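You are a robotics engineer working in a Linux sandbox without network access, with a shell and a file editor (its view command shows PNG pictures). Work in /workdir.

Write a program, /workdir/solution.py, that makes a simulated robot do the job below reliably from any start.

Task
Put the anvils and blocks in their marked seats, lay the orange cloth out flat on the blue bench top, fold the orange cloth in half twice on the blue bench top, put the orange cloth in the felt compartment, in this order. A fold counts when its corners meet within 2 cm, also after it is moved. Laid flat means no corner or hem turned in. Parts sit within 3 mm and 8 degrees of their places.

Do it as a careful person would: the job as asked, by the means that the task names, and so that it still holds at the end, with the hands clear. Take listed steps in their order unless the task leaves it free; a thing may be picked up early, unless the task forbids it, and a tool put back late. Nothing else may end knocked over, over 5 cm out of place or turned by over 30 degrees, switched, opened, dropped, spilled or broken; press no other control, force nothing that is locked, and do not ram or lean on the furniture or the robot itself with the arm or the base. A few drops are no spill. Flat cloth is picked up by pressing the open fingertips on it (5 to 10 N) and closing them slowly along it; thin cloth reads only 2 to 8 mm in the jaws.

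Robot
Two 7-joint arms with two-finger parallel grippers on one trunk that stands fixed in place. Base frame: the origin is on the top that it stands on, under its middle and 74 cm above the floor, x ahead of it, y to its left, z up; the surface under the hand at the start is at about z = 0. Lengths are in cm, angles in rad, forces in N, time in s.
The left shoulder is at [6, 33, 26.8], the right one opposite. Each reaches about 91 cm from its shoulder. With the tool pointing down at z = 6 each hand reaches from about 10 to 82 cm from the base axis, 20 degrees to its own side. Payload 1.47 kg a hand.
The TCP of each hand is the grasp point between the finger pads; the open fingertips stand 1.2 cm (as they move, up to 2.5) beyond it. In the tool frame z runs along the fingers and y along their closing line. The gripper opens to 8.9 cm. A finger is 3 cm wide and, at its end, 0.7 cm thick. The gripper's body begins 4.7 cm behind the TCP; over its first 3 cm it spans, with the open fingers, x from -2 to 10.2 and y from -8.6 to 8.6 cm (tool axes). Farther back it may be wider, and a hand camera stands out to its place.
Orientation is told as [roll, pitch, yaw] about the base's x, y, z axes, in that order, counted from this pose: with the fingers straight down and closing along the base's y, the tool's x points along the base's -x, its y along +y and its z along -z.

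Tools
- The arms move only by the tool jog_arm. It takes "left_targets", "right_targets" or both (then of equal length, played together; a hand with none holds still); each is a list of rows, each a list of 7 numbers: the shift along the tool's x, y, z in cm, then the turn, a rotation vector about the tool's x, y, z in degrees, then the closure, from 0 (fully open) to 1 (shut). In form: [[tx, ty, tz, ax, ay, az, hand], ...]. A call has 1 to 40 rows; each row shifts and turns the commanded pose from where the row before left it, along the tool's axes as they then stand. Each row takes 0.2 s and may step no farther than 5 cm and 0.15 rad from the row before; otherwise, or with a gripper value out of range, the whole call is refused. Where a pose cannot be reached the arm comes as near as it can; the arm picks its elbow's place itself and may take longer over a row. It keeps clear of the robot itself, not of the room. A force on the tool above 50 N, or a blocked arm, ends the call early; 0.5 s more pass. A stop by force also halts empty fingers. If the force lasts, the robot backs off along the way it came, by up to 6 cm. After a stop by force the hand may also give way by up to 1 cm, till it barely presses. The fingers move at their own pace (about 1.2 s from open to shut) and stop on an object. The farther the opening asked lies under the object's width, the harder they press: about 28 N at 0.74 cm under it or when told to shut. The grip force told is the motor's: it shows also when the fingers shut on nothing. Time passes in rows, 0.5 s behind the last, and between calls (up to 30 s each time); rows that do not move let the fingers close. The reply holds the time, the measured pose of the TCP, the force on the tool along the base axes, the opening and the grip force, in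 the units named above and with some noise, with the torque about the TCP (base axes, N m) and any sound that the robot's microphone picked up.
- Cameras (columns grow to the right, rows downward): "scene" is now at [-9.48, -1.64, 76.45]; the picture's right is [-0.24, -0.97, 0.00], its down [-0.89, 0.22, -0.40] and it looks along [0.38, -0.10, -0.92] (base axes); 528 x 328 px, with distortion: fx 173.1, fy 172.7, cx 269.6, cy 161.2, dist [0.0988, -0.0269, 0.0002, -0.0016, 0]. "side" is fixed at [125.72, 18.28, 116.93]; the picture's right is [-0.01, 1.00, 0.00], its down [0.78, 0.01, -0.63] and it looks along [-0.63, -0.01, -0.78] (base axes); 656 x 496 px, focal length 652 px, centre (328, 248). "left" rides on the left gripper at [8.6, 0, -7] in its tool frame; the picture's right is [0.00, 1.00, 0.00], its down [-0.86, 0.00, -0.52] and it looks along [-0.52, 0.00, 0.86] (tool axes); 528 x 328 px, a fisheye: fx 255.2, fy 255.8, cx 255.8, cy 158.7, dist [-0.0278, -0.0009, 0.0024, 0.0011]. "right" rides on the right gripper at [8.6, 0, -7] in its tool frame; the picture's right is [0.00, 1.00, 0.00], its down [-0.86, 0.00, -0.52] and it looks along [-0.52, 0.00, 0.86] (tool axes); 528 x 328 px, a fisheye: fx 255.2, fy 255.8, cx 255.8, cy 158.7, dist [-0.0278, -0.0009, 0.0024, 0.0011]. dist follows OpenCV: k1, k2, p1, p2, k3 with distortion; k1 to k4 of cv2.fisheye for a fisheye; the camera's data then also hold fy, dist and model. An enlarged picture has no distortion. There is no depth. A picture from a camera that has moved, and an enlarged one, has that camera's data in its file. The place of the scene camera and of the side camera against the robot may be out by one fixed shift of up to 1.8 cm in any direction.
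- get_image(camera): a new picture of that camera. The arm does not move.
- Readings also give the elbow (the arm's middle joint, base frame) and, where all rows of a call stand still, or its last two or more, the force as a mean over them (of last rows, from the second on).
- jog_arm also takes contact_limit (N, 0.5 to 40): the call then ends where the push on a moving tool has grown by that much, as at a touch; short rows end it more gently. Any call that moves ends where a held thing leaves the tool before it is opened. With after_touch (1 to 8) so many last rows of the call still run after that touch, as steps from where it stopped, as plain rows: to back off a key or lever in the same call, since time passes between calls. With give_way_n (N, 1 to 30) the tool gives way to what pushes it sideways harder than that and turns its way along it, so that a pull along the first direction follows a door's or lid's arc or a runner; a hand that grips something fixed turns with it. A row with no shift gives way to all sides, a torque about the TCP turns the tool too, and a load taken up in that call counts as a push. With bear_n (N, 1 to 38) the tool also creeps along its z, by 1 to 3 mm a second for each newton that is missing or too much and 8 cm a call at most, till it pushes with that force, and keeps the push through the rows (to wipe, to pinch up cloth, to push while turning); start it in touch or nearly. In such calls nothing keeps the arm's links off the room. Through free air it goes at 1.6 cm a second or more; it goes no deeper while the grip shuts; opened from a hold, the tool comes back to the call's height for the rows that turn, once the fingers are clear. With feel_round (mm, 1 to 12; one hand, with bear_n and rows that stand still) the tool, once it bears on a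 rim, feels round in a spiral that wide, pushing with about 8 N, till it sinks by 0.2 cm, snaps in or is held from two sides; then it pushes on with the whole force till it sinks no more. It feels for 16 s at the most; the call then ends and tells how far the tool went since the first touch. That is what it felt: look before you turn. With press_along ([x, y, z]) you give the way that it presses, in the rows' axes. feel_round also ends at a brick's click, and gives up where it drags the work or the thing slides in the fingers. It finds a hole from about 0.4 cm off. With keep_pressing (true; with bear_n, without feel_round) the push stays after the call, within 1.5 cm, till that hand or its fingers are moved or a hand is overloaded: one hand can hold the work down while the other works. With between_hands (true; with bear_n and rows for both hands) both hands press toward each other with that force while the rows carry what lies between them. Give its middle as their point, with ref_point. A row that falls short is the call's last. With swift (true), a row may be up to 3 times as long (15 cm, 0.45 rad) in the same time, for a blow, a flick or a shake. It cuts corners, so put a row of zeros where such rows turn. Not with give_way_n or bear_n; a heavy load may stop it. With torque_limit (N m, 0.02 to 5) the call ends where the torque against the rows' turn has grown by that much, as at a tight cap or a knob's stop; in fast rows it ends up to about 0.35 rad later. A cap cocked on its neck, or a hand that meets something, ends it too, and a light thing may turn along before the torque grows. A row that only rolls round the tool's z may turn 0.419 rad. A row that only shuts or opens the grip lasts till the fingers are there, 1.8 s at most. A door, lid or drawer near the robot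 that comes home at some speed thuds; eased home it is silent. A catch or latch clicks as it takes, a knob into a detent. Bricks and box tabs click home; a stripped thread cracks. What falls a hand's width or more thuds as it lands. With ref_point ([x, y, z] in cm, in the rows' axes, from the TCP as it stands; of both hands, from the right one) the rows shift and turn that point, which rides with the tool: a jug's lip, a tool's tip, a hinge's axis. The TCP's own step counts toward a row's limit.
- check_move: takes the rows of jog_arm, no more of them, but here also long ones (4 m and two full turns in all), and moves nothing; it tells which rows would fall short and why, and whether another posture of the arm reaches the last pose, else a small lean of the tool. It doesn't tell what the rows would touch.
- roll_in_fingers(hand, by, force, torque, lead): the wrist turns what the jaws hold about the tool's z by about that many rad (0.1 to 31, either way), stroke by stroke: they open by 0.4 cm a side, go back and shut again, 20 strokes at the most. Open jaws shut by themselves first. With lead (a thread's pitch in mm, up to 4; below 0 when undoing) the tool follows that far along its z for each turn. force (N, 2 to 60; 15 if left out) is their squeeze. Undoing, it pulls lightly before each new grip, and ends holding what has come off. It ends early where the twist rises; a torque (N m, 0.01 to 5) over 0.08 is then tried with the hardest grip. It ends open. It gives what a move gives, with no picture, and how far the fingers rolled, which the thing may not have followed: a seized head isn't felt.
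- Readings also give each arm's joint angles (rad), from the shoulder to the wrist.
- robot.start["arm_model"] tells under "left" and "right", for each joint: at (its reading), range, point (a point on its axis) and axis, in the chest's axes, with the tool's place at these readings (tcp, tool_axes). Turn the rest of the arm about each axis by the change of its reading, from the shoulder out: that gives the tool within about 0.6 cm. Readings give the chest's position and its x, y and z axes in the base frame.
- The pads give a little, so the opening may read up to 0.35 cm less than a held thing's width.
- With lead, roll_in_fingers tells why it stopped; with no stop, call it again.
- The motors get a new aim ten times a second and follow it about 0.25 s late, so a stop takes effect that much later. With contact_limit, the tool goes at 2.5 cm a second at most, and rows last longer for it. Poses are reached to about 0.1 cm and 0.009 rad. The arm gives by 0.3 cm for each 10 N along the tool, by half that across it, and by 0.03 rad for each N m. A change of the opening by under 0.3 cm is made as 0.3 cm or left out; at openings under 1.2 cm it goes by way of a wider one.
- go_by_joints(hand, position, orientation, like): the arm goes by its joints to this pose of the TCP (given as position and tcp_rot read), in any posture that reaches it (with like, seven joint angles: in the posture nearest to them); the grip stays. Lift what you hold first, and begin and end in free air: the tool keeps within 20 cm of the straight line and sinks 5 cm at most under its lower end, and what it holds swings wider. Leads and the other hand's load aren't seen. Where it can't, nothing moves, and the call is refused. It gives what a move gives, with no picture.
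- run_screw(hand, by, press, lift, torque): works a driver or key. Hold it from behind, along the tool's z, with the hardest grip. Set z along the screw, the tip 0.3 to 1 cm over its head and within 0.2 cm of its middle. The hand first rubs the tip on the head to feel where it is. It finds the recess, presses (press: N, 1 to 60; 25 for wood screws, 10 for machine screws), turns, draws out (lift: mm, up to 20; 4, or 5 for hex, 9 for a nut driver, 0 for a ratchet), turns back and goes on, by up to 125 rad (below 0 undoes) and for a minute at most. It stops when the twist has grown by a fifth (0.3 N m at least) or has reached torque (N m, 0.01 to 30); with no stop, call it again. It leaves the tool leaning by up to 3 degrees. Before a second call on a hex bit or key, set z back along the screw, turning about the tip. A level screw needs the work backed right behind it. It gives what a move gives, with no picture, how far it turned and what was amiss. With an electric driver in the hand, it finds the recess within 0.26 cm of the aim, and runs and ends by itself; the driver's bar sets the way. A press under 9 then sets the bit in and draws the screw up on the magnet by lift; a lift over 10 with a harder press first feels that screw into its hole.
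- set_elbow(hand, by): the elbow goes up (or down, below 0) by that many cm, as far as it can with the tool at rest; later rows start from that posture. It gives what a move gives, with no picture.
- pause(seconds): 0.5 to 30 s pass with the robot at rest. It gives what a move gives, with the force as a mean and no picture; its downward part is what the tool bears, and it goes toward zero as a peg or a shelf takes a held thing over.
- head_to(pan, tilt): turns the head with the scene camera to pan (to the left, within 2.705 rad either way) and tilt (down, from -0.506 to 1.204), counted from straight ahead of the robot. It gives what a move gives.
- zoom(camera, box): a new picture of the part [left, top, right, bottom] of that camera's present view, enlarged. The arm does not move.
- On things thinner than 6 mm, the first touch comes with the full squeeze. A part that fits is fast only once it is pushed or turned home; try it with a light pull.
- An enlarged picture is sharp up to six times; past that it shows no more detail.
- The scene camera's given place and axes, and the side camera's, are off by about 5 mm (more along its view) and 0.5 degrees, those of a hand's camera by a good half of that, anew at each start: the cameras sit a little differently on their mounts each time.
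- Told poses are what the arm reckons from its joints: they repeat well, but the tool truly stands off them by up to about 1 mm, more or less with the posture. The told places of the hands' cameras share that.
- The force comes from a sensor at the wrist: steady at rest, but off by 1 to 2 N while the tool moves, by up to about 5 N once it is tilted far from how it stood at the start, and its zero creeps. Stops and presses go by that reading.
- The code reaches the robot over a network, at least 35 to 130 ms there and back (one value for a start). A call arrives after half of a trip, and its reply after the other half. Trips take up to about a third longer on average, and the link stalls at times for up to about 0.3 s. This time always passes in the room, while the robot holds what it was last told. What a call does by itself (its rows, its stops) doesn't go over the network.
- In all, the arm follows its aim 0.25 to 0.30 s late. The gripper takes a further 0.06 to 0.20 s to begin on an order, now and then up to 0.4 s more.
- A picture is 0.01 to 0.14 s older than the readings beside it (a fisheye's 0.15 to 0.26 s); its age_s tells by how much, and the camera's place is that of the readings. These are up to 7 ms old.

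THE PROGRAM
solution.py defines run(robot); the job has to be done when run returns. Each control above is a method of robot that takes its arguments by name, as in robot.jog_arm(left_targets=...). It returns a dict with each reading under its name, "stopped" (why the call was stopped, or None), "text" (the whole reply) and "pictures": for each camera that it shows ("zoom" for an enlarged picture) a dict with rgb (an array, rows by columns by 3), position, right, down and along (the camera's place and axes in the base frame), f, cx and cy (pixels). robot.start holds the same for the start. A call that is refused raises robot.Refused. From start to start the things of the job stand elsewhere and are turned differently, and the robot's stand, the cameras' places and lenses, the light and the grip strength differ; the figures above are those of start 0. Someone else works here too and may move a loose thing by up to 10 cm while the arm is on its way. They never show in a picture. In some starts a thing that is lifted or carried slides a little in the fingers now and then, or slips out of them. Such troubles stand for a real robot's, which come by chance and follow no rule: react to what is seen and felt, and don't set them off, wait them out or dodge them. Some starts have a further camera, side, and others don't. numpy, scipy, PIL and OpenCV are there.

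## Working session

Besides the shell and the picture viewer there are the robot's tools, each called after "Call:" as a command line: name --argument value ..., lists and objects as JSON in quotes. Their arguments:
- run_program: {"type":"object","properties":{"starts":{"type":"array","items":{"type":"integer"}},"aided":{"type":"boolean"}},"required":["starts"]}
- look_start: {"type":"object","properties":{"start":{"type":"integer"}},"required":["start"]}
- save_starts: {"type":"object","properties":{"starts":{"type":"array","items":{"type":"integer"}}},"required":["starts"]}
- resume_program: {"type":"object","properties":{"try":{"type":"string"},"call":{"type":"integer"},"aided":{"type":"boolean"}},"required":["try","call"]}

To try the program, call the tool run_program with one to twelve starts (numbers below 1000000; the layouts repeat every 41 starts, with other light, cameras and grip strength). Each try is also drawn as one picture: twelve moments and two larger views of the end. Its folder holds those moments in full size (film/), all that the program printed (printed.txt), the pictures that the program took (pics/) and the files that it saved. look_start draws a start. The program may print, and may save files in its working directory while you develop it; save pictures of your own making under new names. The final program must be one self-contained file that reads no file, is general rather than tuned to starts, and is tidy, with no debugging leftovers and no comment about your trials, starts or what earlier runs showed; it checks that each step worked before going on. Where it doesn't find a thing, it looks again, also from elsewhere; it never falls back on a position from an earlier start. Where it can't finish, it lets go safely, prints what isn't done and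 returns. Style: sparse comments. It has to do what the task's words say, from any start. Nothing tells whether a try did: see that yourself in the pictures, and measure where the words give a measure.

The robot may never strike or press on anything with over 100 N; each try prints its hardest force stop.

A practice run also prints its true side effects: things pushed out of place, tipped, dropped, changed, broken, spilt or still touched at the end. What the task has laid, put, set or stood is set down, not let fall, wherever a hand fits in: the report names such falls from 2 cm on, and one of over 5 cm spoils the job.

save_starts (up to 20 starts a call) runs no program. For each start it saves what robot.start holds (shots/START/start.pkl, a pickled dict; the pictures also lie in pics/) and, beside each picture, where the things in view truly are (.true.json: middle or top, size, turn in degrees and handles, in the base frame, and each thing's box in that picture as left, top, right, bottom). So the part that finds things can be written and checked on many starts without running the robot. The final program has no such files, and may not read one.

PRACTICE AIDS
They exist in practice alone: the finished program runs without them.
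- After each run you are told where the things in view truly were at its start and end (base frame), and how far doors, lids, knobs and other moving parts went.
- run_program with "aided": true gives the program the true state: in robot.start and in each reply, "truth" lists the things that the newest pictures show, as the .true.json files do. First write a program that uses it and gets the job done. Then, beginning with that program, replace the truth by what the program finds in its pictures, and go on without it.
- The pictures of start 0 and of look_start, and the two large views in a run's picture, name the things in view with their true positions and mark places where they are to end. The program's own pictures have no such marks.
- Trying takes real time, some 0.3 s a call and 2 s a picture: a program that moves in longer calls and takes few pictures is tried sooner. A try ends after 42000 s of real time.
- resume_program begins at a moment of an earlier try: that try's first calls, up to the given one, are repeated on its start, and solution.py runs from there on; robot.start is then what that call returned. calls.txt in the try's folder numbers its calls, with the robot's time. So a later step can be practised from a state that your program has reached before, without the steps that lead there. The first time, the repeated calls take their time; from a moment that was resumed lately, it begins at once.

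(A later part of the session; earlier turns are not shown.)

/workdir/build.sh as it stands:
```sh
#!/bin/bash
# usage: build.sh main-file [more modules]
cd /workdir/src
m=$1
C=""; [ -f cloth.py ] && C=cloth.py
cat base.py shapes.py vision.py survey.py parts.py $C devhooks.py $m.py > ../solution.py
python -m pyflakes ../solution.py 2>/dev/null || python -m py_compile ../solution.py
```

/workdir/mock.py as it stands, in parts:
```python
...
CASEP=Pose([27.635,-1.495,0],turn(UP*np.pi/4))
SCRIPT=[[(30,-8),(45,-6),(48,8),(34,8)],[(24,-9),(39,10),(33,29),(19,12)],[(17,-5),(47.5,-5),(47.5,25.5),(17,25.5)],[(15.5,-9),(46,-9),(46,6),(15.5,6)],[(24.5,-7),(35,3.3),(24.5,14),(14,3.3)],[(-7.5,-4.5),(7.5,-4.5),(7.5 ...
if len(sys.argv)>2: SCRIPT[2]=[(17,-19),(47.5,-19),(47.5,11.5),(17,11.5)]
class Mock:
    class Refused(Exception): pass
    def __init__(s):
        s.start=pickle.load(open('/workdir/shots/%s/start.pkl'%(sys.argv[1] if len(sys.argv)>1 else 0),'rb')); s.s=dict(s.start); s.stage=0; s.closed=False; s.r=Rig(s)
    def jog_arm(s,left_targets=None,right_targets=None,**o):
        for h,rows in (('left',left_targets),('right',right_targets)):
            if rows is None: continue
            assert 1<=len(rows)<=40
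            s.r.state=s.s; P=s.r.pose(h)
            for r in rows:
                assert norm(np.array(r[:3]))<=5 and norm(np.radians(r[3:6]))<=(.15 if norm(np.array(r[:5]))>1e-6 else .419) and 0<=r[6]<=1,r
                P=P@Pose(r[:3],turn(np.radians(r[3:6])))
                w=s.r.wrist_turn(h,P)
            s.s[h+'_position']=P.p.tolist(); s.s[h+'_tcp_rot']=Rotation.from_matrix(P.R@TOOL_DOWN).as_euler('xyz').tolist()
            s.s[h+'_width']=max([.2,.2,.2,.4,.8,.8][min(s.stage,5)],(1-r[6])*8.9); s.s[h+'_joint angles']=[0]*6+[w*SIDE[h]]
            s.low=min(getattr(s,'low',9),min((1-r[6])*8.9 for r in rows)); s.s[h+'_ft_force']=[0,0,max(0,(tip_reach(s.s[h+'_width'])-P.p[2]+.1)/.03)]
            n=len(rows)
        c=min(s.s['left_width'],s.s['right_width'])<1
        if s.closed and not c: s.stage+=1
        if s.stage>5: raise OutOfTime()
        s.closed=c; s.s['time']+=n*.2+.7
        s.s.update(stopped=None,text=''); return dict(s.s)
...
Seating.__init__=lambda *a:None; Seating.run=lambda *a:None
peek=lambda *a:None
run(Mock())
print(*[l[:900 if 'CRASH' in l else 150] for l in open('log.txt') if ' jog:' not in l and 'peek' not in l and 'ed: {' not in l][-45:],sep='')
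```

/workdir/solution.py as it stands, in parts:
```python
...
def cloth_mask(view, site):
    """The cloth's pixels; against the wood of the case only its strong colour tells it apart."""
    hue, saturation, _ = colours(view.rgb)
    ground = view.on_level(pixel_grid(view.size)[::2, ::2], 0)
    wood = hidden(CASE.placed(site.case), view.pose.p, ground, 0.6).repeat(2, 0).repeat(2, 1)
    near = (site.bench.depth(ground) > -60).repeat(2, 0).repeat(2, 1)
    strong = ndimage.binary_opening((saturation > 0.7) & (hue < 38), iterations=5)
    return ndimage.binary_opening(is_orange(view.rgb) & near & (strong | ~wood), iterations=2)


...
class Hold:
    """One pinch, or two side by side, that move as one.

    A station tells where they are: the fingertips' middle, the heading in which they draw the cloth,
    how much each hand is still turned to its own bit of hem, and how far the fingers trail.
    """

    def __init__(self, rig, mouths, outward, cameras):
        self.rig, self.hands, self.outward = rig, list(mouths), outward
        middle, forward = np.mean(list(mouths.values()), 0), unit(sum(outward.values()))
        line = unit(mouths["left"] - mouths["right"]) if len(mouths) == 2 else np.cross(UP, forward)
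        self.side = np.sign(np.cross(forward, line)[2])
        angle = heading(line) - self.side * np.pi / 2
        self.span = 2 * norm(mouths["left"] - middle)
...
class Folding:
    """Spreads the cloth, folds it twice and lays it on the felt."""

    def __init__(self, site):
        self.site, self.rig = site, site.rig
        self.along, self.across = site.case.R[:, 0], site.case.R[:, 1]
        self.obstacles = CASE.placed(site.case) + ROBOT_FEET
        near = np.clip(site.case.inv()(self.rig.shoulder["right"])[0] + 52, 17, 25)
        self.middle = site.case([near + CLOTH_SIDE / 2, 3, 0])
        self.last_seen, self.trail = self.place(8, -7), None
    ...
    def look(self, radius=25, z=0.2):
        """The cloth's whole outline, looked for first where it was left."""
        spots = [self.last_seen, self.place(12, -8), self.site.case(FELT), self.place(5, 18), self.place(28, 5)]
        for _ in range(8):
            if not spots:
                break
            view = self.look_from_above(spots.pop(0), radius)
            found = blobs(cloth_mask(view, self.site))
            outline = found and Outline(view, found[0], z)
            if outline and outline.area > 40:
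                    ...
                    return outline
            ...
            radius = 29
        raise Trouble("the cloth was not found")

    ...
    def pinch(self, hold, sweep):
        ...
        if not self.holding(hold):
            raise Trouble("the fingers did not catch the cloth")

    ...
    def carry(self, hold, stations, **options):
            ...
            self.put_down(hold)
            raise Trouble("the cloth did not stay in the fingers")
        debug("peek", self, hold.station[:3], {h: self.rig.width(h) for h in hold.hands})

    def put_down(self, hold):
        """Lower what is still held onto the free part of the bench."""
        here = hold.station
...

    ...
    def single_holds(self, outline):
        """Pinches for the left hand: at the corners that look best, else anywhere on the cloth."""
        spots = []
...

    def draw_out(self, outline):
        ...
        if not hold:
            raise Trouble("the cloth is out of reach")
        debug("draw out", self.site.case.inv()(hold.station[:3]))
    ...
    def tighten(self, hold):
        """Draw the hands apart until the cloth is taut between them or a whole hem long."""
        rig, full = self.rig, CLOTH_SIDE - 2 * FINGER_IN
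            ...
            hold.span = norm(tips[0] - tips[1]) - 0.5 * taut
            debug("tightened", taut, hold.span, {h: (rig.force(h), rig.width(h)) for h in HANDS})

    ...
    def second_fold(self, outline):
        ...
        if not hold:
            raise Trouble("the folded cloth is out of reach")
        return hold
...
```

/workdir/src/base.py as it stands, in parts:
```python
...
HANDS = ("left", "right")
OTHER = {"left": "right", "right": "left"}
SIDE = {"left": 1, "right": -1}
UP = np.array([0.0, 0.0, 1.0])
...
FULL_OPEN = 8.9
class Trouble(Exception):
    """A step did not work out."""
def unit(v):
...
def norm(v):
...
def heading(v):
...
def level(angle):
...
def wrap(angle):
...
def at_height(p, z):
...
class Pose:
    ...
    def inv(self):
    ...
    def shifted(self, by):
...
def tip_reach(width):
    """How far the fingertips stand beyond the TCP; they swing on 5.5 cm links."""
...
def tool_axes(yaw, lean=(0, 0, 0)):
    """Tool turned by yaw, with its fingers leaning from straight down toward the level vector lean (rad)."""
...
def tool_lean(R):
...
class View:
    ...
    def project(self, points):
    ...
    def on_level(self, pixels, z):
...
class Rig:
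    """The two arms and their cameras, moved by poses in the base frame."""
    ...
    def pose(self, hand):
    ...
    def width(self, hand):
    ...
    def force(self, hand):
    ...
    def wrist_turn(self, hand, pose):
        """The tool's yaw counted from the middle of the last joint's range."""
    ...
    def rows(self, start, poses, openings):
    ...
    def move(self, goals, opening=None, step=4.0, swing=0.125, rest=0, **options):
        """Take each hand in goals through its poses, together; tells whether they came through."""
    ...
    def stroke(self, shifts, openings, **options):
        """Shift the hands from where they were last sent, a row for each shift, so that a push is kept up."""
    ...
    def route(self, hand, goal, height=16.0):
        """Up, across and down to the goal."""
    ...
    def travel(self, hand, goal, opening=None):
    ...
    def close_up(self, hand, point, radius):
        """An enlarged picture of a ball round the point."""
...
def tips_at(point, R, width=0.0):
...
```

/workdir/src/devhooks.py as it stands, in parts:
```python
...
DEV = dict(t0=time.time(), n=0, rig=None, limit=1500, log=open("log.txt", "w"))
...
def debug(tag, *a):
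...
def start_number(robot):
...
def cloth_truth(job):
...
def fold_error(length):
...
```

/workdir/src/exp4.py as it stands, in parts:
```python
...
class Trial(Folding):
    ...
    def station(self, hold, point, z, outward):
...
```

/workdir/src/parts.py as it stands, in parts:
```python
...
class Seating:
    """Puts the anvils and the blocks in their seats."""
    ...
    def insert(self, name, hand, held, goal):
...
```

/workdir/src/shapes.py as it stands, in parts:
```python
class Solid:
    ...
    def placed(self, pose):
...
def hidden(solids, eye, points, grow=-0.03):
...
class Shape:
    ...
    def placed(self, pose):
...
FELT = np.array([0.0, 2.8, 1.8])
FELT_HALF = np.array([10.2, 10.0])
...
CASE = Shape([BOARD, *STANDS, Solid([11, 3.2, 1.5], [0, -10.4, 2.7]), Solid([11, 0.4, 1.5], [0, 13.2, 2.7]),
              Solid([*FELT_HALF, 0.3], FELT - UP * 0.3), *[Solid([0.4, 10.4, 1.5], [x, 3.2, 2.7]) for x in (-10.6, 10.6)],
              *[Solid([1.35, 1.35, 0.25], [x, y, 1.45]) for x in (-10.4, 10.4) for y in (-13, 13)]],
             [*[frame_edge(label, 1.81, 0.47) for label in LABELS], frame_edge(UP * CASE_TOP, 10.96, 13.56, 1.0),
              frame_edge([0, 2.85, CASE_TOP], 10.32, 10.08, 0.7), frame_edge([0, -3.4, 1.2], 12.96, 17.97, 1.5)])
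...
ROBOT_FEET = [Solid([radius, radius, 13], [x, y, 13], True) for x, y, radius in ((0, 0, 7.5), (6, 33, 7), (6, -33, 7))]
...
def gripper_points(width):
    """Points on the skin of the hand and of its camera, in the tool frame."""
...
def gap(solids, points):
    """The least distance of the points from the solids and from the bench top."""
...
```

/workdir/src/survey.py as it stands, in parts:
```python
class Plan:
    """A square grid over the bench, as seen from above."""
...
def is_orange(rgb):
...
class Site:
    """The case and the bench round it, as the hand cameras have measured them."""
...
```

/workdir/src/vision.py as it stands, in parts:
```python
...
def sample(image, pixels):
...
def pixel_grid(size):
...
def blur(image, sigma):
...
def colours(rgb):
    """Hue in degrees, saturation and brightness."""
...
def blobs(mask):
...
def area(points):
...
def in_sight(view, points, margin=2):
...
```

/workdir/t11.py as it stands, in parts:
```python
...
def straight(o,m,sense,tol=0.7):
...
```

View /workdir/pics/m.png

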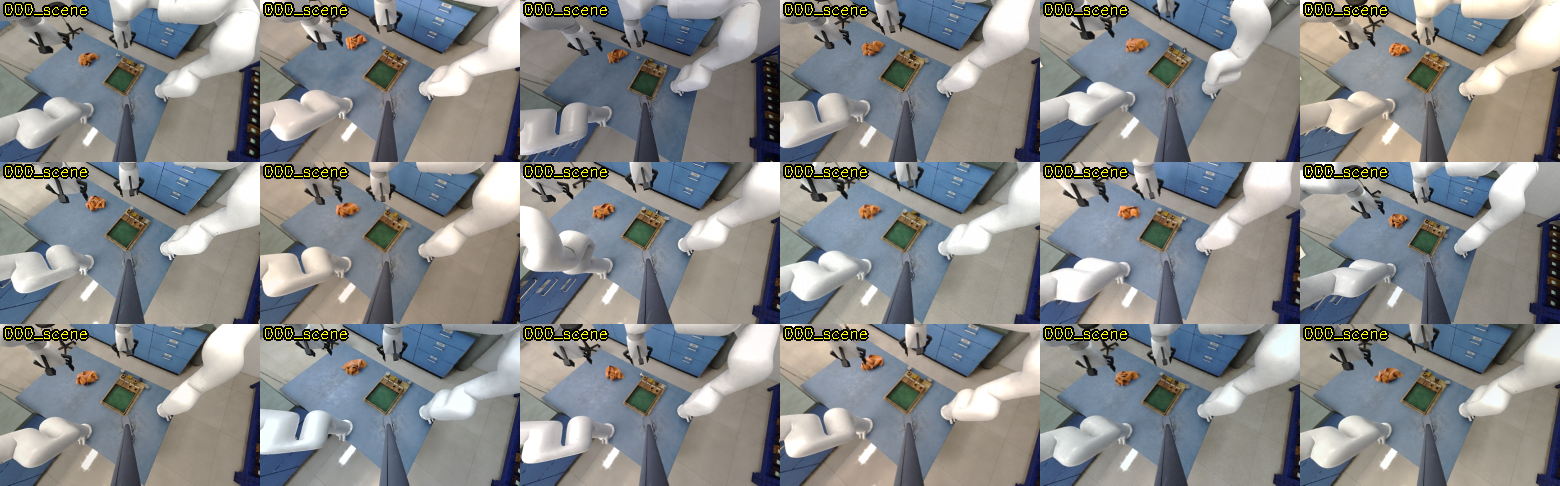

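```bash
cd /workdir; cp src/cloth.py src/cloth_v2.txt; cat > src/cloth.py <<'E'


CLOTH_SIDE = 30.7
LAYER = 0.11
FINGER_IN = 1.7
ON_HEM, BESIDE_HEM = 0.9, -0.35
V = dict(edge=True, slide=True, flip=False)


def cloth_mask(view, site):
    """The cloth's pixels; against the wood of the case only its strong colour tells it apart."""
    hue, saturation, _ = colours(view.rgb)
    ground = view.on_level(pixel_grid(view.size)[::2, ::2], 0)
    wood = hidden(CASE.placed(site.case), view.pose.p, ground, 0.8).repeat(2, 0).repeat(2, 1)
    near = (site.bench.depth(ground) > -60).repeat(2, 0).repeat(2, 1)
    strong = ndimage.binary_opening((saturation > 0.7) & (hue < 38), iterations=5)
    return ndimage.binary_opening(is_orange(view.rgb) & near & (strong | ~wood), iterations=2)


class Outline:
    """The cloth's outline on the bench, anticlockwise in even steps; its marks are where it bends."""

    STEP = 0.25

    def __init__(self, view, pixels, z):
        points = view.on_level(pixels, z) * [1, 1, 0]
        if cv2.contourArea(np.float32(points[:, :2]), True) < 0:
            points = points[::-1]
        points = ndimage.gaussian_filter1d(points, 1.5, 0, mode="wrap")
        way = np.cumsum(norm(points - np.roll(points, 1, 0)))
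        steps = np.arange(0, way[-1], self.STEP)
        self.points = np.array([np.interp(steps, way, c, period=way[-1]) for c in points.T]).T
        self.view, self.z = view, z
        self.area, self.middle = area(self.points), (self.points.min(0) + self.points.max(0)) / 2
        ahead, behind = np.roll(self.points, -8, 0) - self.points, self.points - np.roll(self.points, 8, 0)
        bend = wrap(heading(ahead.T) - heading(behind.T))
        self.marks = np.flatnonzero((bend == ndimage.maximum_filter1d(bend, 21, mode="wrap")) & (bend > 0.3))
        self.corners = max(combinations(self.marks, 4), key=lambda four: area(self.at(four)), default=(0, 1, 2, 3))
        self.sides = list(zip(self.corners, np.roll(self.corners, -1)))

    def at(self, marks):
        return self.points[np.asarray(marks) % len(self.points)]

    def depth(self, point):
        return cv2.pointPolygonTest(np.float32(self.points[:, :2]), (float(point[0]), float(point[1])), True)

    def edges(self, mark, near=3, far=20):
        """The directions in which the outline leaves a mark, ahead and behind."""
        return unit(self.at([mark + far, mark - far]) - self.at([mark + near, mark - near]))

    def angle(self, mark, near=3, far=20):
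        ahead, behind = self.edges(mark, near, far)
        return (heading(behind) - heading(ahead)) % (2 * np.pi)

    def shading(self, mark):
        """How unevenly the cloth is lit just inside a mark."""
        patch = self.at(mark) + (pixel_grid([30, 30]) * 0.1 + 0.6) @ self.edges(mark, 1, 14) + UP * self.z
        tone = np.log(blur(sample(self.view.rgb, self.view.project(patch)).mean(-1), 1.5) + 5)
        return np.hypot(*np.gradient(tone, 0.1)).mean()

    def neatness(self, mark):
        """The log odds that a mark is one of the cloth's own corners, lying flat."""
        bluntness = max(self.angle(mark, 0, 5) - 1.85, 0)
        return 1.8 - 3.8 * bluntness - 2 * abs(self.angle(mark, 2, 12) - np.pi / 2) - 4 * self.shading(mark)

    def length(self, first, last):
        return norm(self.at(last) - self.at(first))

    def facing(self, first, last):
        return unit(np.cross(self.at(last) - self.at(first), UP))

    def stretch(self, first, last):
        return self.at(first + np.arange((last - first) % len(self.points) + 1))

    def waviness(self, first, last):
        return np.abs((self.stretch(first, last) - self.at(first)) @ self.facing(first, last)).max()

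    def is_rectangle(self, long, short, tolerance):
        lengths = sorted(self.length(*side) for side in self.sides)
        return (np.abs(np.subtract(lengths, [short, short, long, long])).max() < tolerance
                and max(self.waviness(*side) for side in self.sides) < tolerance)

    def is_flat(self):
        return (self.is_rectangle(CLOTH_SIDE, CLOTH_SIDE, 1.3) and self.area > 0.955 * CLOTH_SIDE ** 2
                and max(self.angle(mark, 0, 8) for mark in self.corners) < 1.95)


def upright_reach(height):
    return np.sqrt(62.5 ** 2 - height ** 2) + 7.4


def lean_to_reach(shoulder, tips):
    """How far, and which way, the fingers must lean outward to get to a place."""
    out = at_height(tips - shoulder, 0)
    return unit(out) * max(norm(out) - upright_reach(tips[2]), 0) / 26


def hands_apart(tools, shoulders):
    balls, radii = np.array([[0, 0, -11], [0, 0, -22], [8, 0, -10]]), np.array([5.5, 5.0, 2.9])
    gaps = norm(tools["left"](balls)[:, None] - tools["right"](balls)) - radii - radii[:, None]
    forearms = [norm((np.linspace(tools[h].p, shoulders[h], 30) - tools[OTHER[h]](balls[1]))[:, :2]).min() for h in HANDS]
    return gaps.min() > 0.5 and min(forearms) > 10.5


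def glide(waypoints, pace=3.4):
    """Stations along the waypoints, smoothed over the time of one swing of the hanging cloth."""
    way = np.r_[0, np.cumsum(norm(np.diff(waypoints, axis=0) * [1, 1, 1, 28, 3]) + 1e-6)]
    steps = np.clip(np.arange(-2, way[-1] // pace + 5) * way[-1] / (way[-1] // pace + 1), 0, way[-1])
    return np.array([np.convolve(np.interp(steps, way, c), np.ones(4) / 4, "valid") for c in np.transpose(waypoints)]).T


class Hold:
    """One pinch, or two side by side, that move as one.

    A pinch is given by its mouth, where the inner finger stands, and the way from there to the outer finger.
    A station is the mouths' middle, the heading of that way, and how much each hand is still turned to its own.
    """

    def __init__(self, rig, pinches, cameras, gape, inset, step=0.0):
        self.rig, self.hands, self.gape, self.depth, self.step = rig, list(pinches), gape, gape + inset, step
        middle, outward = np.mean(list(pinches.values()), 0)
        line = pinches["left"][0] - middle if len(pinches) == 2 else np.cross(UP, outward)
        self.side = np.sign(np.cross(outward, line)[2])
        self.span = 2 * norm(pinches["left"][0] - middle)
        self.station = np.array([*middle, heading(line) - self.side * np.pi / 2, 1])
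        self.yaws = {h: -camera * self.side * np.pi / 2 for h, camera in zip(pinches, cameras)}
        self.skews = {h: wrap(heading(way) - self.station[3]) for h, (_, way) in pinches.items()}
        self.rise, self.descent, self.idle, self.neat, self.trusts = [], [], {}, False, {}

    def at(self, point, z, outward=None):
        spin = 0 if outward is None else wrap(heading(outward) - self.station[3])
        return np.array([*at_height(point, z), self.station[3] + spin, 0])

    def mouth(self, hand, station):
        return station[:3] + level(station[3] + self.side * np.pi / 2) * SIDE[hand] * self.span / 2

    def tools(self, station):
        tools = {}
        for h in self.hands:
            tips, yaw = self.mouth(h, station), station[3] + station[4] * self.skews[h] + self.yaws[h]
            tools[h] = tips_at(tips, tool_axes(yaw, lean_to_reach(self.rig.shoulder[h], tips)))
        return tools

    def jaws(self, hand, width):
        """The tool at the present station with both fingertips down; for reach it may only lean sideways."""
        facing = self.station[3] + self.station[4] * self.skews[hand]
        mouth, outward, sideways = self.mouth(hand, self.station), level(facing), level(facing + np.pi / 2)
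        need = max((lean_to_reach(self.rig.shoulder[hand], mouth + outward * by) for by in (0, self.gape / 2)), key=norm)
        roll = np.clip(need @ need / (need @ sideways + 1e-9), -0.6, 0.6)
        axes = tool_axes(facing + self.yaws[hand], sideways * roll - outward * self.step / (self.gape + 0.7))
        return tips_at(mouth + outward * width / 2 + UP * (1.4 * abs(roll) + self.step / 2), axes, width)

    def hang(self, top):
        shares = [[0, 0, 0.1, 0, 0], [0.1, 0.1, 0.35, 0.1, 0.3], [0.75, 0.75, 1, 0.9, 1], [1] * 5]
        self.rise = list(self.station + (top - self.station) * shares)
        return self

    def lay(self, end, forward, drop, travel):
        """Plan to hang the cloth up, drop long, and to draw it out over travel to the end."""
        steep = min(drop - 6, travel - 11)
        self.descent = [self.at(end - forward * left, z, forward) for left, z in ((steep + 4, steep + 3), (3, 3), (0, 2.5))]
        return self.hang(self.at(end - forward * travel, drop + 4.5, forward))

    def feasible(self, obstacles):
        rig, stations = self.rig, glide([self.station, *self.rise, *self.descent], 6)
        path = [{h: self.jaws(h, self.gape) for h in self.hands}] + [self.tools(s) for s in stations]
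        for h, tool in path[0].items():
            twists = np.unwrap([rig.wrist_turn(h, tools[h]) for tools in path])
            leans = [norm(tool_lean(tools[h].R)) for tools in path]
            nearest = min(norm((tools[h].p - rig.shoulder[h])[:2]) for tools in path)
            if np.abs(twists).max() > 2.8 or leans[0] > 0.36 or max(leans) > 0.7 or nearest < 25.5:
                return False
            if gap(obstacles, tool(gripper_points(self.gape)) + UP * 0.8) < 0.5:
                return False
        return len(self.hands) == 1 or all(hands_apart(tools, rig.shoulder) for tools in path)


class ClothWork:
    """Looking at the cloth, pinching it, carrying it and setting it down."""

    def __init__(self, site):
        self.site, self.rig = site, site.rig
        self.along, self.across = site.case.R[:, 0], site.case.R[:, 1]
        self.obstacles = CASE.placed(site.case) + ROBOT_FEET
        shoulder = site.case.inv()(self.rig.shoulder["right"])
        self.middle = site.case([max(shoulder[0] + 55.5, 17) + CLOTH_SIDE / 2, shoulder[1] + 7, 0])
        self.brink = -21 - np.median(site.bench.depth([self.place(along, -21) for along in range(-30, -10, 4)]))
        self.last_seen, self.missed = self.place(6, -5), []
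        debug("brink", self.brink, site.case.inv()(self.middle))

    def place(self, along, across):
        return self.middle + along * self.along + across * self.across

    def way(self, degrees):
        return level(heading(self.along) + np.radians(degrees))

    def look_from_above(self, middle, radius):
        rig, height = self.rig, min(1.6 * radius + 6, 45)
        out = at_height(middle + (0.3 * height - 6.5) * self.across - rig.shoulder["left"], 0)
        over = at_height(rig.shoulder["left"] + unit(out) * np.clip(norm(out), 22, upright_reach(height)), height)
        aside = self.site.case([-8 if norm(middle - self.site.case.p) < 16 else 4, -19, 21])
        goals = {"left": Pose(over, tool_axes(heading(-self.across))), "right": Pose(aside, tool_axes(heading(self.way(225))))}
        if not rig.move({h: rig.route(h, goal, 10) for h, goal in goals.items()}, FULL_OPEN, step=4.8, swing=0.14, rest=2):
            for hand in HANDS[::-1]:
                rig.travel(hand, goals[hand])
        return rig.close_up("left", at_height(middle, 0), radius)

    def look(self, radius=25, z=0.2):
        """The cloth's whole outline, looked for first where it was left."""
        spots = [self.last_seen, self.place(12, -8), self.site.case(FELT), self.place(5, 18), self.place(28, 5)]
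        for _ in range(8):
            if not spots:
                break
            view = self.look_from_above(spots.pop(0), radius)
            found = blobs(cloth_mask(view, self.site))
            outline = found and Outline(view, found[0], z)
            if outline and outline.area > 40:
                debug("look", dict(keep=1, view=view, outline=outline.points, case=self.site.case, z=z), outline.area, np.array([(outline.length(*s), outline.waviness(*s), outline.angle(s[0], 0, 8)) for s in outline.sides]).T.round(1).tolist(), cloth_truth(self))
                self.last_seen = outline.middle
                if in_sight(view, outline.points + UP * z, 4).mean() > 0.995:
                    return outline
                spots.insert(0, outline.middle)
            radius = 29
        raise Trouble("the cloth was not found")

    def first_feasible(self, holds):
        for hold in holds:
            if sum(norm(hold.station[:3] - place) < 1.5 for place in self.missed) < 2 and hold.feasible(self.obstacles):
                return hold

    def touch_down(self, hold, width, routes):
        """Follow the routes down until the fingertips just bear."""
        rig = self.rig
        hold.idle = {h: rig.force(h)[2] for h in hold.hands}
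        if not rig.move(routes, width, step=4.8, swing=0.14, rest=2):
            raise Trouble("the fingers did not get down to the bench")
        for _ in range(3):
            light = [h for h in hold.hands if rig.force(h)[2] - hold.idle[h] < 1]
            if light:
                rig.stroke({h: [UP * -0.18] * 3 for h in light}, [width] * 3)
        debug("down", {h: (rig.force(h), np.array(rig.state[h + "_wrist_torque"]) @ rig.pose(h).R) for h in hold.hands}, list(hold.idle.values()))

    def knead(self, hold, widths, force, shifts=None):
        """Work the jaws under a steady push while each inner fingertip keeps its place, but for the shifts."""
        rig, ways = self.rig, {}
        for h in hold.hands:
            start = hold.jaws(h, rig.opening[h]).p + UP * 0.03 * (force + hold.idle[h] - rig.force(h)[2])
            ways[h] = np.array([hold.jaws(h, width).p - start for width in widths]) + (shifts[h] if shifts else 0)
        rig.stroke(ways, list(widths))

    def pinch(self, hold, layers=(1, 1)):
        """Pin the cloth with the inner fingertips and push it up into a ridge with the outer ones."""
        rig, tools = self.rig, {h: hold.jaws(h, hold.gape) for h in hold.hands}
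        self.missed.append(hold.station[:3])
        self.touch_down(hold, hold.gape, {h: rig.route(h, tool.shifted(UP * 3), 11) + [tool.shifted(UP * z) for z in (1.6, 0.8, 0.3, -0.08)]
                                          for h, tool in tools.items()})
        self.knead(hold, np.r_[np.linspace(hold.gape, 0, 8), 0, 0], 10)
        debug("pinched", [rig.width(h) for h in tools], [round(float(norm(tool_lean(t.R))), 2) for t in tools.values()])
        if any(rig.width(h) < (2 * count - 0.9) * LAYER for h, count in zip(hold.hands, layers)):
            self.unpinch(hold, hold.gape)
            raise Trouble("the fingers did not catch the cloth")
        self.missed = []

    def unpinch(self, hold, width):
        """Open under a push, which draws the pinched ridge flat again."""
        lifts = np.outer([0] * 9 + [0.6, 2, 4], UP)
        self.knead(hold, np.r_[0, np.linspace(1.2, width, 6), [width] * 5], 6, dict.fromkeys(hold.hands, lifts))

    def holds(self, hand):
        return self.rig.opening[hand] == 0 and self.rig.width(hand) > 0.6 * LAYER

    def follow(self, hold, stations, **options):
        path = [hold.tools(s) for s in stations]
        arrived = self.rig.move({h: [tools[h] for tools in path] for h in hold.hands}, step=4.9, swing=0.145, **options)
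        hold.station = stations[-1 if arrived else np.argmin([norm(tools["left"].p - self.rig.pose("left").p) for tools in path])]
        return arrived

    def carry(self, hold, waypoints, pace=3.4, **options):
        if not self.follow(hold, glide([hold.station, *waypoints], pace), **options) or not all(map(self.holds, hold.hands)):
            debug("lost", hold.station, [self.rig.width(h) for h in hold.hands])
            self.put_down(hold)
            raise Trouble("the cloth did not stay in the fingers")
        debug("peek", self, hold.station[:3], [self.rig.width(h) for h in hold.hands])

    def put_down(self, hold):
        """Lower what is still held onto the free part of the bench."""
        if any(map(self.holds, hold.hands)):
            spot = hold.station[:3] if hold.station[2] < 13 else self.place(0, 10)
            self.follow(hold, glide([hold.station, hold.at(spot, min(hold.station[2], 8)), hold.at(spot, 1.5)]))
        self.last_seen = hold.station[:3]

    def land(self, hold):
        """Set the pinches down a little backward, so that the edge before them lies outward."""
        back, height = -0.6 * level(hold.station[3]), hold.station[2]
        hold.station = hold.at(hold.station[:3] + back, 0)
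        self.touch_down(hold, 0, {h: [hold.jaws(h, 0).shifted((UP * height - back) * s - UP * 0.03) for s in (0.75, 0.45, 0.2, 0)]
                                  for h in hold.hands})

    def let_go(self):
        hands = [h for h in HANDS if self.rig.opening[h] == 0]
        if hands:
            self.rig.stroke(dict.fromkeys(hands, np.outer([0.02, 0.04, 0.06, 0.08, 0.1, 0.12, 1, 3], UP)), [6.0] * 8)


class Spreading(ClothWork):
    """Opens the cloth out by hanging it up and drawing it out on the bench, again and again."""

    def __init__(self, site):
        super().__init__(site)
        self.trail, self.held = None, []

    def trust(self, outline, mark):
        """How likely a mark is at one of the cloth's own corners; the one that hung lowest always is."""
        odds = outline.neatness(mark) - 0.5
        if self.trail is not None:
            odds += 2.5 * np.exp(((outline.at(mark) - outline.points) @ self.trail).min() / 4)
        former = [0.75 * trust for place, trust in self.held if mark == min(outline.marks, key=lambda m: norm(outline.at(m) - place))]
        return max([1 / (1 + np.exp(-odds))] + former)

    def single_holds(self, outline):
        """Pinches for the left hand: at the corners that look best, else anywhere on the cloth."""
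        spots = []
        for trust, mark in sorted(((self.trust(outline, m), m) for m in outline.marks), reverse=True):
            inward = unit(outline.edges(mark).sum(0))
            spots.append((trust, outline.at(mark) + inward * 5.8, -inward))
        inner = [p for p in Plan(outline.middle, 15, 2.5).points.reshape(-1, 3) if outline.depth(p) > 2]
        for point in sorted(inner, key=outline.depth, reverse=True):
            spots += [(0, at_height(point, z), way) for z in (0, FELT[2]) for way in (self.along, self.across)]
        for (trust, mouth, outward), camera in product(spots, (1, -1)):
            if outline.depth(mouth) > 1:
                hold = Hold(self.rig, {"left": (mouth, outward)}, [camera], 4.3, 1.5)
                hold.trusts = {"left": trust}
                debug("note", hold, "D", trust, self.site.case.inv()(mouth))
                yield hold.lay(self.place(15, 16), self.way(48), 36, 43)

    def corner_pinch(self, outline, mark, leaving, chord, sense, depth):
        """The pinch next to a mark on the edge that leaves it."""
        along = level(heading(chord) + np.clip(wrap(heading(leaving) - heading(chord)), -0.6, 0.6))
        inward = np.cross(UP, along) * sense
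        for shift in np.arange(FINGER_IN - 0.2, 7, 0.5):
            mouth = outline.at(mark) + along * shift + inward * depth
            if outline.depth(mouth) > 0.4:
                break
        return mouth, -inward

    def edge_holds(self, outline, first, last, gape, inset):
        """The ways to take the outline's stretch between two marks by its ends."""
        chord = outline.at(last) - outline.at(first)
        pinches = [self.corner_pinch(outline, first, outline.edges(first)[0], chord, 1, gape + inset),
                   self.corner_pinch(outline, last, outline.edges(last)[1], -chord, -1, gape + inset)]
        for order, cameras in product((1, -1), ((1, 1), (-1, 1), (1, -1))):
            hold = Hold(self.rig, dict(zip(HANDS, pinches[::order])), cameras, gape, inset)
            hold.trusts = {h: self.trust(outline, mark) for h, mark in zip(HANDS, (first, last)[::order])}
            yield hold

    def over_brink(self, hold, outward, end):
        """Plan to hang the cloth beside the bench and to draw it up over the edge, which wipes its lower hem straight."""
        hold.descent = [hold.at(self.place(0, self.brink + by), z, outward) for by, z in ((-5, 25), (-5, 17), (4, 13))] + end
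        return hold.hang(hold.at(self.place(0, self.brink - 2), 30.5, outward))

    def on_bench(self, hold):
        forward, overhang = -hold.side * self.across, max(hold.span + 2 * FINGER_IN - CLOTH_SIDE, 0)
        drop = np.hypot(CLOTH_SIDE - hold.depth, CLOTH_SIDE - hold.span)
        return hold.lay(self.place(overhang / 2, 1) + 14 * forward, forward, drop, 35)

    def rough_holds(self, outline):
        """Two-handed holds on a cloth that is still doubled, those first that are most likely on one hem."""
        trust, edges = {m: self.trust(outline, m) for m in outline.marks}, []
        for a, b in product(outline.marks, repeat=2):
            length, way = outline.length(a, b), len(outline.stretch(a, b)) * outline.STEP
            if 17 < length < CLOTH_SIDE + 2.5 and way < min(1.5 * length, CLOTH_SIDE + 9) and max(trust[a], trust[b]) > 0.4:
                whole = np.exp(-((CLOTH_SIDE - length) / 7) ** 2 - outline.waviness(a, b) / 3)
                if len(self.held) < 2 or any(norm(outline.at([a, b]) - place).min() > 7 for place, _ in self.held):
                    edges.append((trust[a] + trust[b] + max(trust[a], trust[b]) + 1.2 * whole, a, b))
        for merit, a, b in sorted(edges, reverse=True):
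            if merit > max(edges)[0] - 0.9:
                for hold in self.edge_holds(outline, a, b, 4.0, 1.1):
                    hold.neat = min(outline.neatness(a), outline.neatness(b)) > 0.3 and outline.length(a, b) > CLOTH_SIDE - 2
                    edge = hold.neat and hold.side < 0 and V["edge"]
                    debug("note", hold, "R" + "-+"[int(hold.side < 0)] + "e" * int(edge), merit, hold.trusts, self.site.case.inv()(outline.at([a, b]))[:, :2].ravel(), hold.span, max(edges)[0])
                    yield self.ironed(hold) if edge else self.on_bench(hold)

    def ironed(self, hold):
        outward = -hold.side * self.across
        return self.over_brink(hold, outward, [hold.at(self.place(0, v), z, outward) for v, z in ((5, 4), (12, 2.5))])

    def hem_holds(self, outline, tries):
        """Holds on a hem of a cloth that lies nearly open. Taking the hem next to the case turns it a quarter round each time."""
        options = []
        for side in outline.sides:
            neatness = min(outline.neatness(side[0]), outline.neatness(side[1]), 1)
            merit = neatness - 0.6 * max(abs(outline.length(*side) - CLOTH_SIDE) - 1, 0) - 0.8 * outline.facing(*side) @ self.along
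            for hold in self.edge_holds(outline, *side, 3.6, ON_HEM):
                hold.neat = True
                options.append((max(merit, -1) - 0.3 * hold.side * tries + 0.01 * merit, hold))
        for merit, hold in sorted(options, key=lambda option: -option[0]):
            if hold.side < 0 and (V["edge"] or tries > 1):
                debug("note", hold, "He", merit, np.degrees(hold.station[3] - heading(self.along)), hold.span)
                yield self.ironed(hold)
            debug("note", hold, "H" + "-+"[int(hold.side < 0)], merit, np.degrees(hold.station[3] - heading(self.along)), hold.span)
            yield self.on_bench(hold)

    def tighten(self, hold):
        """Draw the hands apart until the cloth is taut between them or a whole hem long."""
        rig, full = self.rig, CLOTH_SIDE - 2 * FINGER_IN
        if len(hold.hands) == 2 and hold.span < full - 1:
            hold.span = full
            taut = not self.follow(hold, [hold.station], contact_limit=3.5)
            tips = [rig.pose(h)([0, 0, tip_reach(0)]) for h in HANDS]
            hold.span = norm(tips[0] - tips[1]) - 0.5 * taut
            debug("tightened", taut, hold.span, {h: (rig.force(h), rig.width(h)) for h in HANDS})

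    def lay_out(self, hold):
        debug("ACT", *hold.note)
        self.pinch(hold)
        self.trail, self.held = None, []
        single = max(self.rig.width(h) for h in hold.hands) < 2.5 * LAYER
        self.carry(hold, hold.rise[:-1])
        self.tighten(hold)
        self.carry(hold, hold.rise[-1:] + hold.descent)
        if hold.neat and single:
            self.land(hold)
            self.unpinch(hold, hold.gape + 1.2)
        else:
            self.follow(hold, glide([hold.station, hold.at(hold.station[:3] - 0.6 * level(hold.station[3]), 1.3)]))
            self.let_go()
        self.trail = unit(at_height(hold.rise[-1] - hold.station, 0))
        self.held = [(hold.mouth(h, hold.station) - 3 * self.trail, trust) for h, trust in hold.trusts.items()]
        self.last_seen = hold.station[:3] + (12 if len(hold.hands) == 1 else 9) * self.trail

    def spread(self, usable):
        """Lay the cloth out until it is flat and usable gives a hold on it."""
        doubled, opened = 0, 0
        for _ in range(30):
            outline = self.look()
            hold = outline.is_flat() and usable(outline)
            if hold:
                return hold
            if outline.area > 0.78 * CLOTH_SIDE ** 2:
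                opened += 1
                hold = opened <= 7 and self.first_feasible(self.hem_holds(outline, opened))
            elif outline.area > 0.31 * CLOTH_SIDE ** 2 or self.held:
                doubled += 1
                hold = doubled <= 5 and self.first_feasible(self.rough_holds(outline))
            if not hold:
                doubled, opened, hold = 0, 0, self.first_feasible(self.single_holds(outline))
            if not hold:
                raise Trouble("the cloth is out of reach")
            try:
                self.lay_out(hold)
            except Trouble as trouble:
                debug("TROUBLE", str(trouble))
                self.let_go()
        raise Trouble("the cloth would not lie flat")


class Folding(Spreading):
    """Spreads the cloth, folds it twice and lays it on the felt."""

    TRAIN = 24.1

    def first_holds(self, outline):
        outward = -self.across
        side = max(outline.sides, key=lambda side: outline.facing(*side) @ self.way(-80))
        for edge in (True, False)[1 - V["edge"]:]:
            for hold in self.edge_holds(outline, *side, 3.5, ON_HEM):
                hem = self.place(0.5, -5)
                yield self.over_brink(hold, outward, [self.turning_point(hold, hem, outward)]) if edge else self.doubling(hold, hem, outward)

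    def turning_point(self, hold, hem, outward):
        return hold.at(hem - outward * (self.TRAIN - hold.depth), 12, outward)

    def doubling(self, hold, hem, outward):
        """Plan to hang the cloth up and to draw it backward until its free end lies at hem."""
        hold.descent = [hold.at(hem - outward * 9, 12, outward), self.turning_point(hold, hem, outward)]
        return hold.hang(hold.at(hem + outward * 9, CLOTH_SIDE + 3.7 - hold.depth, outward))

    def side_pinch(self, outline, side, offset, depth):
        """A pinch across one side of the outline, offset along it from its middle."""
        outward, points = outline.facing(*side), outline.stretch(*side)
        spot = outline.at(side).mean(0) + np.cross(UP, outward) * offset
        near = points[np.argsort(norm(np.cross(points - spot, outward)))[:10]]
        return spot + outward * (((near - spot) @ outward).max() - depth), outward

    def second_holds(self, outline, inset, step):
        side = max(outline.sides, key=lambda side: outline.facing(*side) @ -self.along)
        half = max(outline.length(*side) / 2 - FINGER_IN, 6.05)
        pinches = {h: self.side_pinch(outline, side, -SIDE[h] * half, 3.5 + inset) for h in HANDS}
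        yield self.doubling(Hold(self.rig, pinches, (1, -1), 3.5, inset, step), self.place(-6, 5), self.way(130))

    def free_corner(self, hand, guess, outward, sideways):
        """Where a corner of the cloth's free end lies, and how much of it is cut off."""
        view = self.rig.close_up(hand, guess, 7)
        points = view.on_level(np.argwhere(cloth_mask(view, self.site))[::3, ::-1], 0.2)
        points = points[~hidden(self.obstacles + view.fingers, view.pose.p, points, 0.3)] - guess
        a, b = (points[(np.abs(points) < 6).all(1)] @ np.transpose([outward, sideways])).T
        if len(a) < 200:
            return guess, np.inf
        ahead = np.percentile(a, 99.9)
        aside = np.percentile(b[a > ahead - 3], 99.8)
        cut = ahead + aside - np.percentile(a + b, 99.98)
        debug("corner", dict(keep=1, view=view), hand, self.site.case.inv()(guess + ahead * outward + aside * sideways), ahead, aside, cut, cloth_truth(self))
        return guess + ahead * outward + aside * sideways, cut

    def free_end(self, hold, distance):
        """The two corners that lie about that far before the pinches, or None if they are not lying straight."""
        outward, corners = level(hold.station[3]), {}
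        for h in HANDS:
            sideways = np.cross(UP, outward) * hold.side * SIDE[h]
            guess = at_height(hold.mouth(h, hold.station), 0) + outward * distance + sideways * FINGER_IN
            corners[h], cut = self.free_corner(h, guess, outward, sideways)
            if cut > 1.3 or norm(corners[h] - guess) > 4:
                return None
        return corners if abs(norm(corners["left"] - corners["right"]) - hold.span - 2 * FINGER_IN) < 1.6 else None

    def double_over(self, hold, short, height):
        """Lay the free half down backward, then bring the held end forward over it, but for the last bit."""
        self.trail, self.held = None, []
        for way_up in (hold.rise, hold.rise[-2:], hold.rise[-2:]):
            self.carry(hold, way_up + hold.descent, rest=3)
            corners = self.free_end(hold, self.TRAIN - hold.depth)
            if corners:
                break
            debug("ACT", "re")
        else:
            self.follow(hold, glide([hold.station, hold.at(hold.station[:3] - 6 * level(hold.station[3]), 1.3)]))
            raise Trouble("the cloth's free end would not lie straight")
        hem, outward = sum(corners.values()) / 2, unit(np.cross(corners["left"] - corners["right"], UP)) * hold.side
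        left = hold.depth + short
        self.carry(hold, [hold.at(hem - outward * by, z, outward) for by, z in ((left + 7, 11), (left + 1.5, 4.5), (left, height))], 2.2)
        self.trail, self.last_seen = outward, hem - outward * CLOTH_SIDE / 4

    def first_fold(self, hold):
        debug("ACT", "f1")
        self.pinch(hold)
        self.double_over(hold, 0 if V["slide"] else -1.4, 2.0)
        self.land(hold)
        corners = self.free_end(hold, hold.depth + 1)
        if corners and V["slide"]:
            outward, middle = level(hold.station[3]), sum(corners.values()) / 2 - hold.station[:3]
            lacks = {h: (corners[h] - hold.mouth(h, hold.station) - middle) @ outward - hold.depth + 0.3 for h in HANDS}
            debug("slide", {h: (middle + outward * lacks[h]) @ self.site.case.R for h in HANDS})
            self.knead(hold, [0] * 4, 4, {h: np.outer([0.3, 0.7, 1, 1], np.clip(middle + outward * lacks[h], -2, 2)) for h in HANDS})
            debug("peek", self, hold.station[:3])
        self.unpinch(hold, hold.gape + 0.2)
        return self.checked(self.look(20, 0.3), CLOTH_SIDE)

    def checked(self, outline, length):
        debug("FOLDED", fold_error(length))
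        if not outline.is_rectangle(length, CLOTH_SIDE / 2, 1.9):
            raise Trouble("the cloth's layers do not lie evenly")
        return outline

    def pinch_layers(self, outline, holds, layers, length):
        """Pinch all layers at an edge, from beside it; both fingertips must bear, so the slant is varied."""
        for inset, step in ((BESIDE_HEM, 0.65), (0.5, 0.4), (BESIDE_HEM, 0.9), (BESIDE_HEM, 0.3)):
            self.missed = []
            hold = self.first_feasible(holds(outline, inset, step * LAYER * max(layers)))
            if not hold:
                raise Trouble("the folded cloth is out of reach")
            try:
                self.pinch(hold, layers)
                return hold
            except Trouble as trouble:
                debug("TROUBLE", str(trouble))
            outline = self.checked(self.look(length / 2 + 5, outline.z), length)
        raise Trouble("the fingers did not catch all layers of the cloth")

    def pat(self, hold):
        """Let go, and press the ridge that the pinch has left outward and flat."""
        ahead = [0, 0.4, 0.9, 1.2, 1.2, 1.2, 1.0, 0.8, 0.8, 0.8, 0.8, 0.7, 0.6, 0.6, 1.0, 1.5, 1.5, 1.5, 1.5]
        height = [0.3, 0.3, 0.3, 0.3, 0.8, 2.4, 2.6, 2.7, 2.6, 2.5, 1.7, 1.0, 0.4, 0, -0.03, -0.03, 0.5, 2, 4]
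        way = np.outer(ahead, level(hold.station[3])) + np.outer(height, UP)
        self.rig.stroke(dict.fromkeys(hold.hands, way), [3.0] * 6 + [0.2] * 13)

    def second_fold(self, outline):
        debug("ACT", "f2")
        hold = self.pinch_layers(outline, self.second_holds, (1, 2), CLOTH_SIDE)
        self.double_over(hold, -1.4, 2.0)
        self.land(hold)
        debug("peek", self, hold.station[:3])
        self.pat(hold)
        return self.checked(self.look(14, 0.5), CLOTH_SIDE / 2)

    def spine_holds(self, outline, inset, step):
        """Take the packet by its closed edge, turn that toward the case and draw it over the wall onto the felt."""
        side = min(outline.sides, key=lambda side: outline.facing(*side) @ self.trail)
        felt, middle = self.site.case(FELT), outline.at(outline.corners).mean(0)
        for camera in (1, -1):
            hold = Hold(self.rig, {"left": self.side_pinch(outline, side, 0, 3.8 + inset)}, [camera], 3.8, inset, step)
            lead, spin = norm(hold.station[:3] - middle), wrap(heading(-self.along) - hold.station[3])
            for s in np.linspace(0, 1, 7):
                outward = level(hold.station[3] + spin * s)
                hold.rise.append(hold.at(middle + (felt + 25 * self.along - middle) * s + outward * lead, 1.2, outward))
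            hold.descent = [hold.at(felt + self.along * by, z, -self.along) for by, z in ((15, 8), (2, 7.5), (-lead - 1.5, FELT[2] + 0.8))]
            yield hold

    def stow(self, outline):
        debug("ACT", "st")
        hold = self.pinch_layers(outline, self.spine_holds, (3.2,), CLOTH_SIDE / 2)
        self.trail = None
        self.carry(hold, hold.rise, 3)
        self.carry(hold, hold.descent, 2)
        self.let_go()
        self.last_seen = self.site.case(FELT)
        outline = self.checked(self.look(14, FELT[2] + 0.5), CLOTH_SIDE / 2)
        debug("STOWED", np.abs(self.site.case.inv()(outline.points) - FELT).max(0), fold_error(15))
        if np.any(np.abs(self.site.case.inv()(outline.points) - FELT)[:, :2] > FELT_HALF + 0.3):
            raise Trouble("the cloth is not inside the felt compartment")

    def run(self):
        for _ in range(6):
            hold = self.spread(lambda outline: self.first_feasible(self.first_holds(outline)))
            try:
                return self.stow(self.second_fold(self.first_fold(hold)))
            except Trouble as trouble:
                debug("TROUBLE", str(trouble))
                self.let_go()
        raise Trouble("the cloth could not be folded and put away")
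E
cat > src/run_cloth.py <<'E'


def run(robot):
    rig = DEV["rig"] = Rig(robot)
    DEV["limit"] = 3900
    n = start_number(robot)
    V["edge"] = n % 4 != 3
    V["slide"] = n % 3 != 0
    debug("variant", n, V)
    try:
        site = Site(rig)
        seating = Seating(site)
        if n < 3:
            try:
                seating.run()
            except Trouble as trouble:
                debug("PARTS FAILED", str(trouble))
        Folding(site).run()
        debug("ACT", "DONE")
    except (Exception, OutOfTime):
        debug("CRASH", traceback.format_exc()[-700:])
E
python - <<'E'
s=open('/workdir/mock.py').read()
s=s.replace(s[s.index('SCRIPT=[['):s.index('class Mock')],'''SCRIPT=[[(30,-8),(45,-6),(48,8),(34,8)],[(26,-8),(48,-4),(50,18),(27,21)],[(17,17),(33,-8),(50,16)],[(18,-13),(48,-13),(47,14),(44,16),(18,17.5)],[(18,-13),(48.7,-13),(48.7,17.7),(18,17.7)],[(18.5,-5),(49.2,-5),(49.2,10.3),(18.5,10.3)],[(32.9,9.9),(21.1,.1),(31,-11.7),(42.7,-1.8)],[(-7.5,-4.5),(7.5,-4.5),(7.5,10.5),(-7.5,10.5)]]
''').replace("[.2,.2,.2,.4,.8,.8][min(s.stage,5)]","[.2,.2,.2,.2,.2,.42,.8,.8][min(s.stage,7)]").replace("if s.stage>5","if s.stage>8").replace("min(s.stage,5)","min(s.stage,7)")
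s=s.replace("c=min(s.s['left_width'],s.s['right_width'])<1","c=rows[-1][6]==1 if rows else left_targets[-1][6]==1")
s=s.replace("peek=lambda","Folding.free_corner=lambda s,h,g,*a:(g,0)\npeek=lambda").replace("[-45:]","[-60:]").replace("and 'ed: {' not in l","and 'ed: {' not in l and 'down:' not in l")
open('/workdir/mock.py','w').write(s)
E
./build.sh run_cloth; time python mock.py 4
```

```text
[0 0] variant: 4 {'edge': True, 'slide': True, 'flip': False}
[0 0] brink: -26.539799 [33.27  0.02  0.  ]
[10 0] look: #1 211.00 [[16.1, 14.9, 13.9, 13.7], [0.2, 0.2, 0.2, 0.1], [1.9, 1.3, 2.0, 1.5]] None
[10 0] ACT: D 0.71 [43.19  4.31  0.  ]
[19 0] pinched: [0.2] [0.0]
[37 1] look: #4 568.45 [[28.6, 21.9, 21.9, 23.0], [0.2, 0.1, 0.2, 0.2], [1.6, 1.5, 2.0, 1.7]] None
[37 1] ACT: R+ 3.73 {'left': np.float64(0.7606369466225865), 'right': np.float64(0.9668212933007126)} [27.01 20.87 26.13 -7.71] 25.67 3.73
[44 1] pinched: [0.2, 0.2] [0.0, 0.0]
[50 1] tightened: False 27.30 {'left': (([0., 0., 0.]), 0.2), 'right': (([0., 0., 0.]), 0.2)}
[62 1] look: #7 401.15 [[0.2, 0.2, 0.2, 0.6], [0.0, 0.0, 0.0, 32.1], [1.1, 1.1, 1.2, 1.5]] None
[62 1] ACT: R- 3.52 {'left': np.float64(0.5704777099669399), 'right': np.float64(0.9544711020721397)} [33.05 -7.57 49.59 16.03] 22.32 3.70
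[69 1] pinched: [0.2, 0.2] [0.0, 0.0]
[74 1] tightened: False 27.30 {'left': (([0., 0., 0.]), 0.2), 'right': (([0., 0., 0.]), 0.2)}
[87 1] look: #10 807.25 [[27.1, 29.6, 26.8, 28.8], [0.1, 0.2, 0.1, 0.5], [1.7, 1.7, 1.7, 1.9]] None
[88 1] look: #11 860.88 [[30.1, 29.4, 26.6, 29.0], [0.2, 0.2, 0.2, 1.7], [1.6, 1.7, 1.7, 2.2]] None
[88 1] ACT: He 2.12 180.25 27.08
[95 1] pinched: [0.2, 0.2] [0.0, 0.0]
[115 2] look: #14 935.69 [[30.4, 30.2, 30.5, 30.3], [0.2, 0.1, 0.3, 0.1], [1.7, 1.7, 1.7, 1.7]] None
[115 2] ACT: f1
[122 2] pinched: [0.2, 0.2] [0.0, 0.0]
[135 2] slide: {'left': ([-0. , -1.3,  0. ]), 'right': ([-0. , -1.3,  0. ])}
[144 2] look: #18 462.91 [[14.9, 30.2, 15.1, 30.3], [0.1, 0.1, 0.2, 0.2], [1.7, 1.7, 1.7, 1.7]] None
[144 2] FOLDED: None
[144 2] ACT: f2
[144 2] TROUBLE: the folded cloth is out of reach
[146 2] look: #19 464.84 [[14.9, 30.4, 14.9, 30.4], [0.1, 0.2, 0.1, 0.1], [1.7, 1.7, 1.7, 1.7]] None
[146 2] ACT: R- 4.04 {'left': np.float64(0.9750323147320854), 'right': np.float64(0.9757624252097673)} [18.66 -4.71 49.03 -4.64] 27.37 4.04
[153 2] pinched: [0.42, 0.42] [0.0, 0.0]
[169 3] look: #22 233.06 [[15.0, 15.3, 15.0, 15.1], [0.1, 0.2, 0.0, 0.1], [1.7, 1.7, 1.7, 1.7]] None
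[169 3] ACT: D 0.98 [32.32  4.07  0.  ]
[177 3] pinched: [0.8] [0.0]
[208 4] look: #25 216.09 [[14.3, 13.9, 14.3, 14.4], [0.4, 0.2, 0.4, 0.3], [1.8, 1.9, 1.8, 1.8]] None
[208 4] ACT: D 0 [-0.04  3.16  1.8 ]
[221 4] pinched: [0.8] [0.0]
[253 4] look: #28 216.09 [[14.3, 13.9, 14.3, 14.4], [0.4, 0.2, 0.4, 0.3], [1.8, 1.9, 1.8, 1.8]] None
[253 5] ACT: D 0 [-0.04  3.16  1.8 ]
[267 5] pinched: [0.8] [0.0]
[278 5] CRASH: .outer([0.02, 0.04, 0.06, 0.08, 0.1, 0.12, 1, 3], UP)), [6.0] * 8) |     ~~~~~~~~~~~~~~~^^^^^^^^^^^^^^^^^^^^^^^^^^^^^^^^^^^^^^^^^^^^^^^^^^^^^^^^^^^^^^^^^^^^^^^^^^^^^^^^^^^^^^^^^^ |   File "/workdir/solution.py", line 227, in stroke |     return self.jog(rows, **options) |            ~~~~~~~~^^^^^^^^^^^^^^^^^ |   File "/workdir/solution.py", line 204, in jog |     reply = self.note(self.robot.jog_arm(**{h + "_targets": r[i:i + 40] for h, r in rows.items()}, **options)) |                       ~~~~~~~~~~~~~~~~~~^^^^^^^^^^^^^^^^^^^^^^^^^^^^^^^^^^^^^^^^^^^^^^^^^^^^^^^^^^^^^^^^^^^^^ |   File "/workdir/mock.py", line 26, in jog_arm |     if s.stage>8: raise OutOfTime() |                   ^^^^^^^^^^^^^^^^^ | OutOfTime | 

real	0m5.393s
user	0m5.200s
sys	0m0.228s
```

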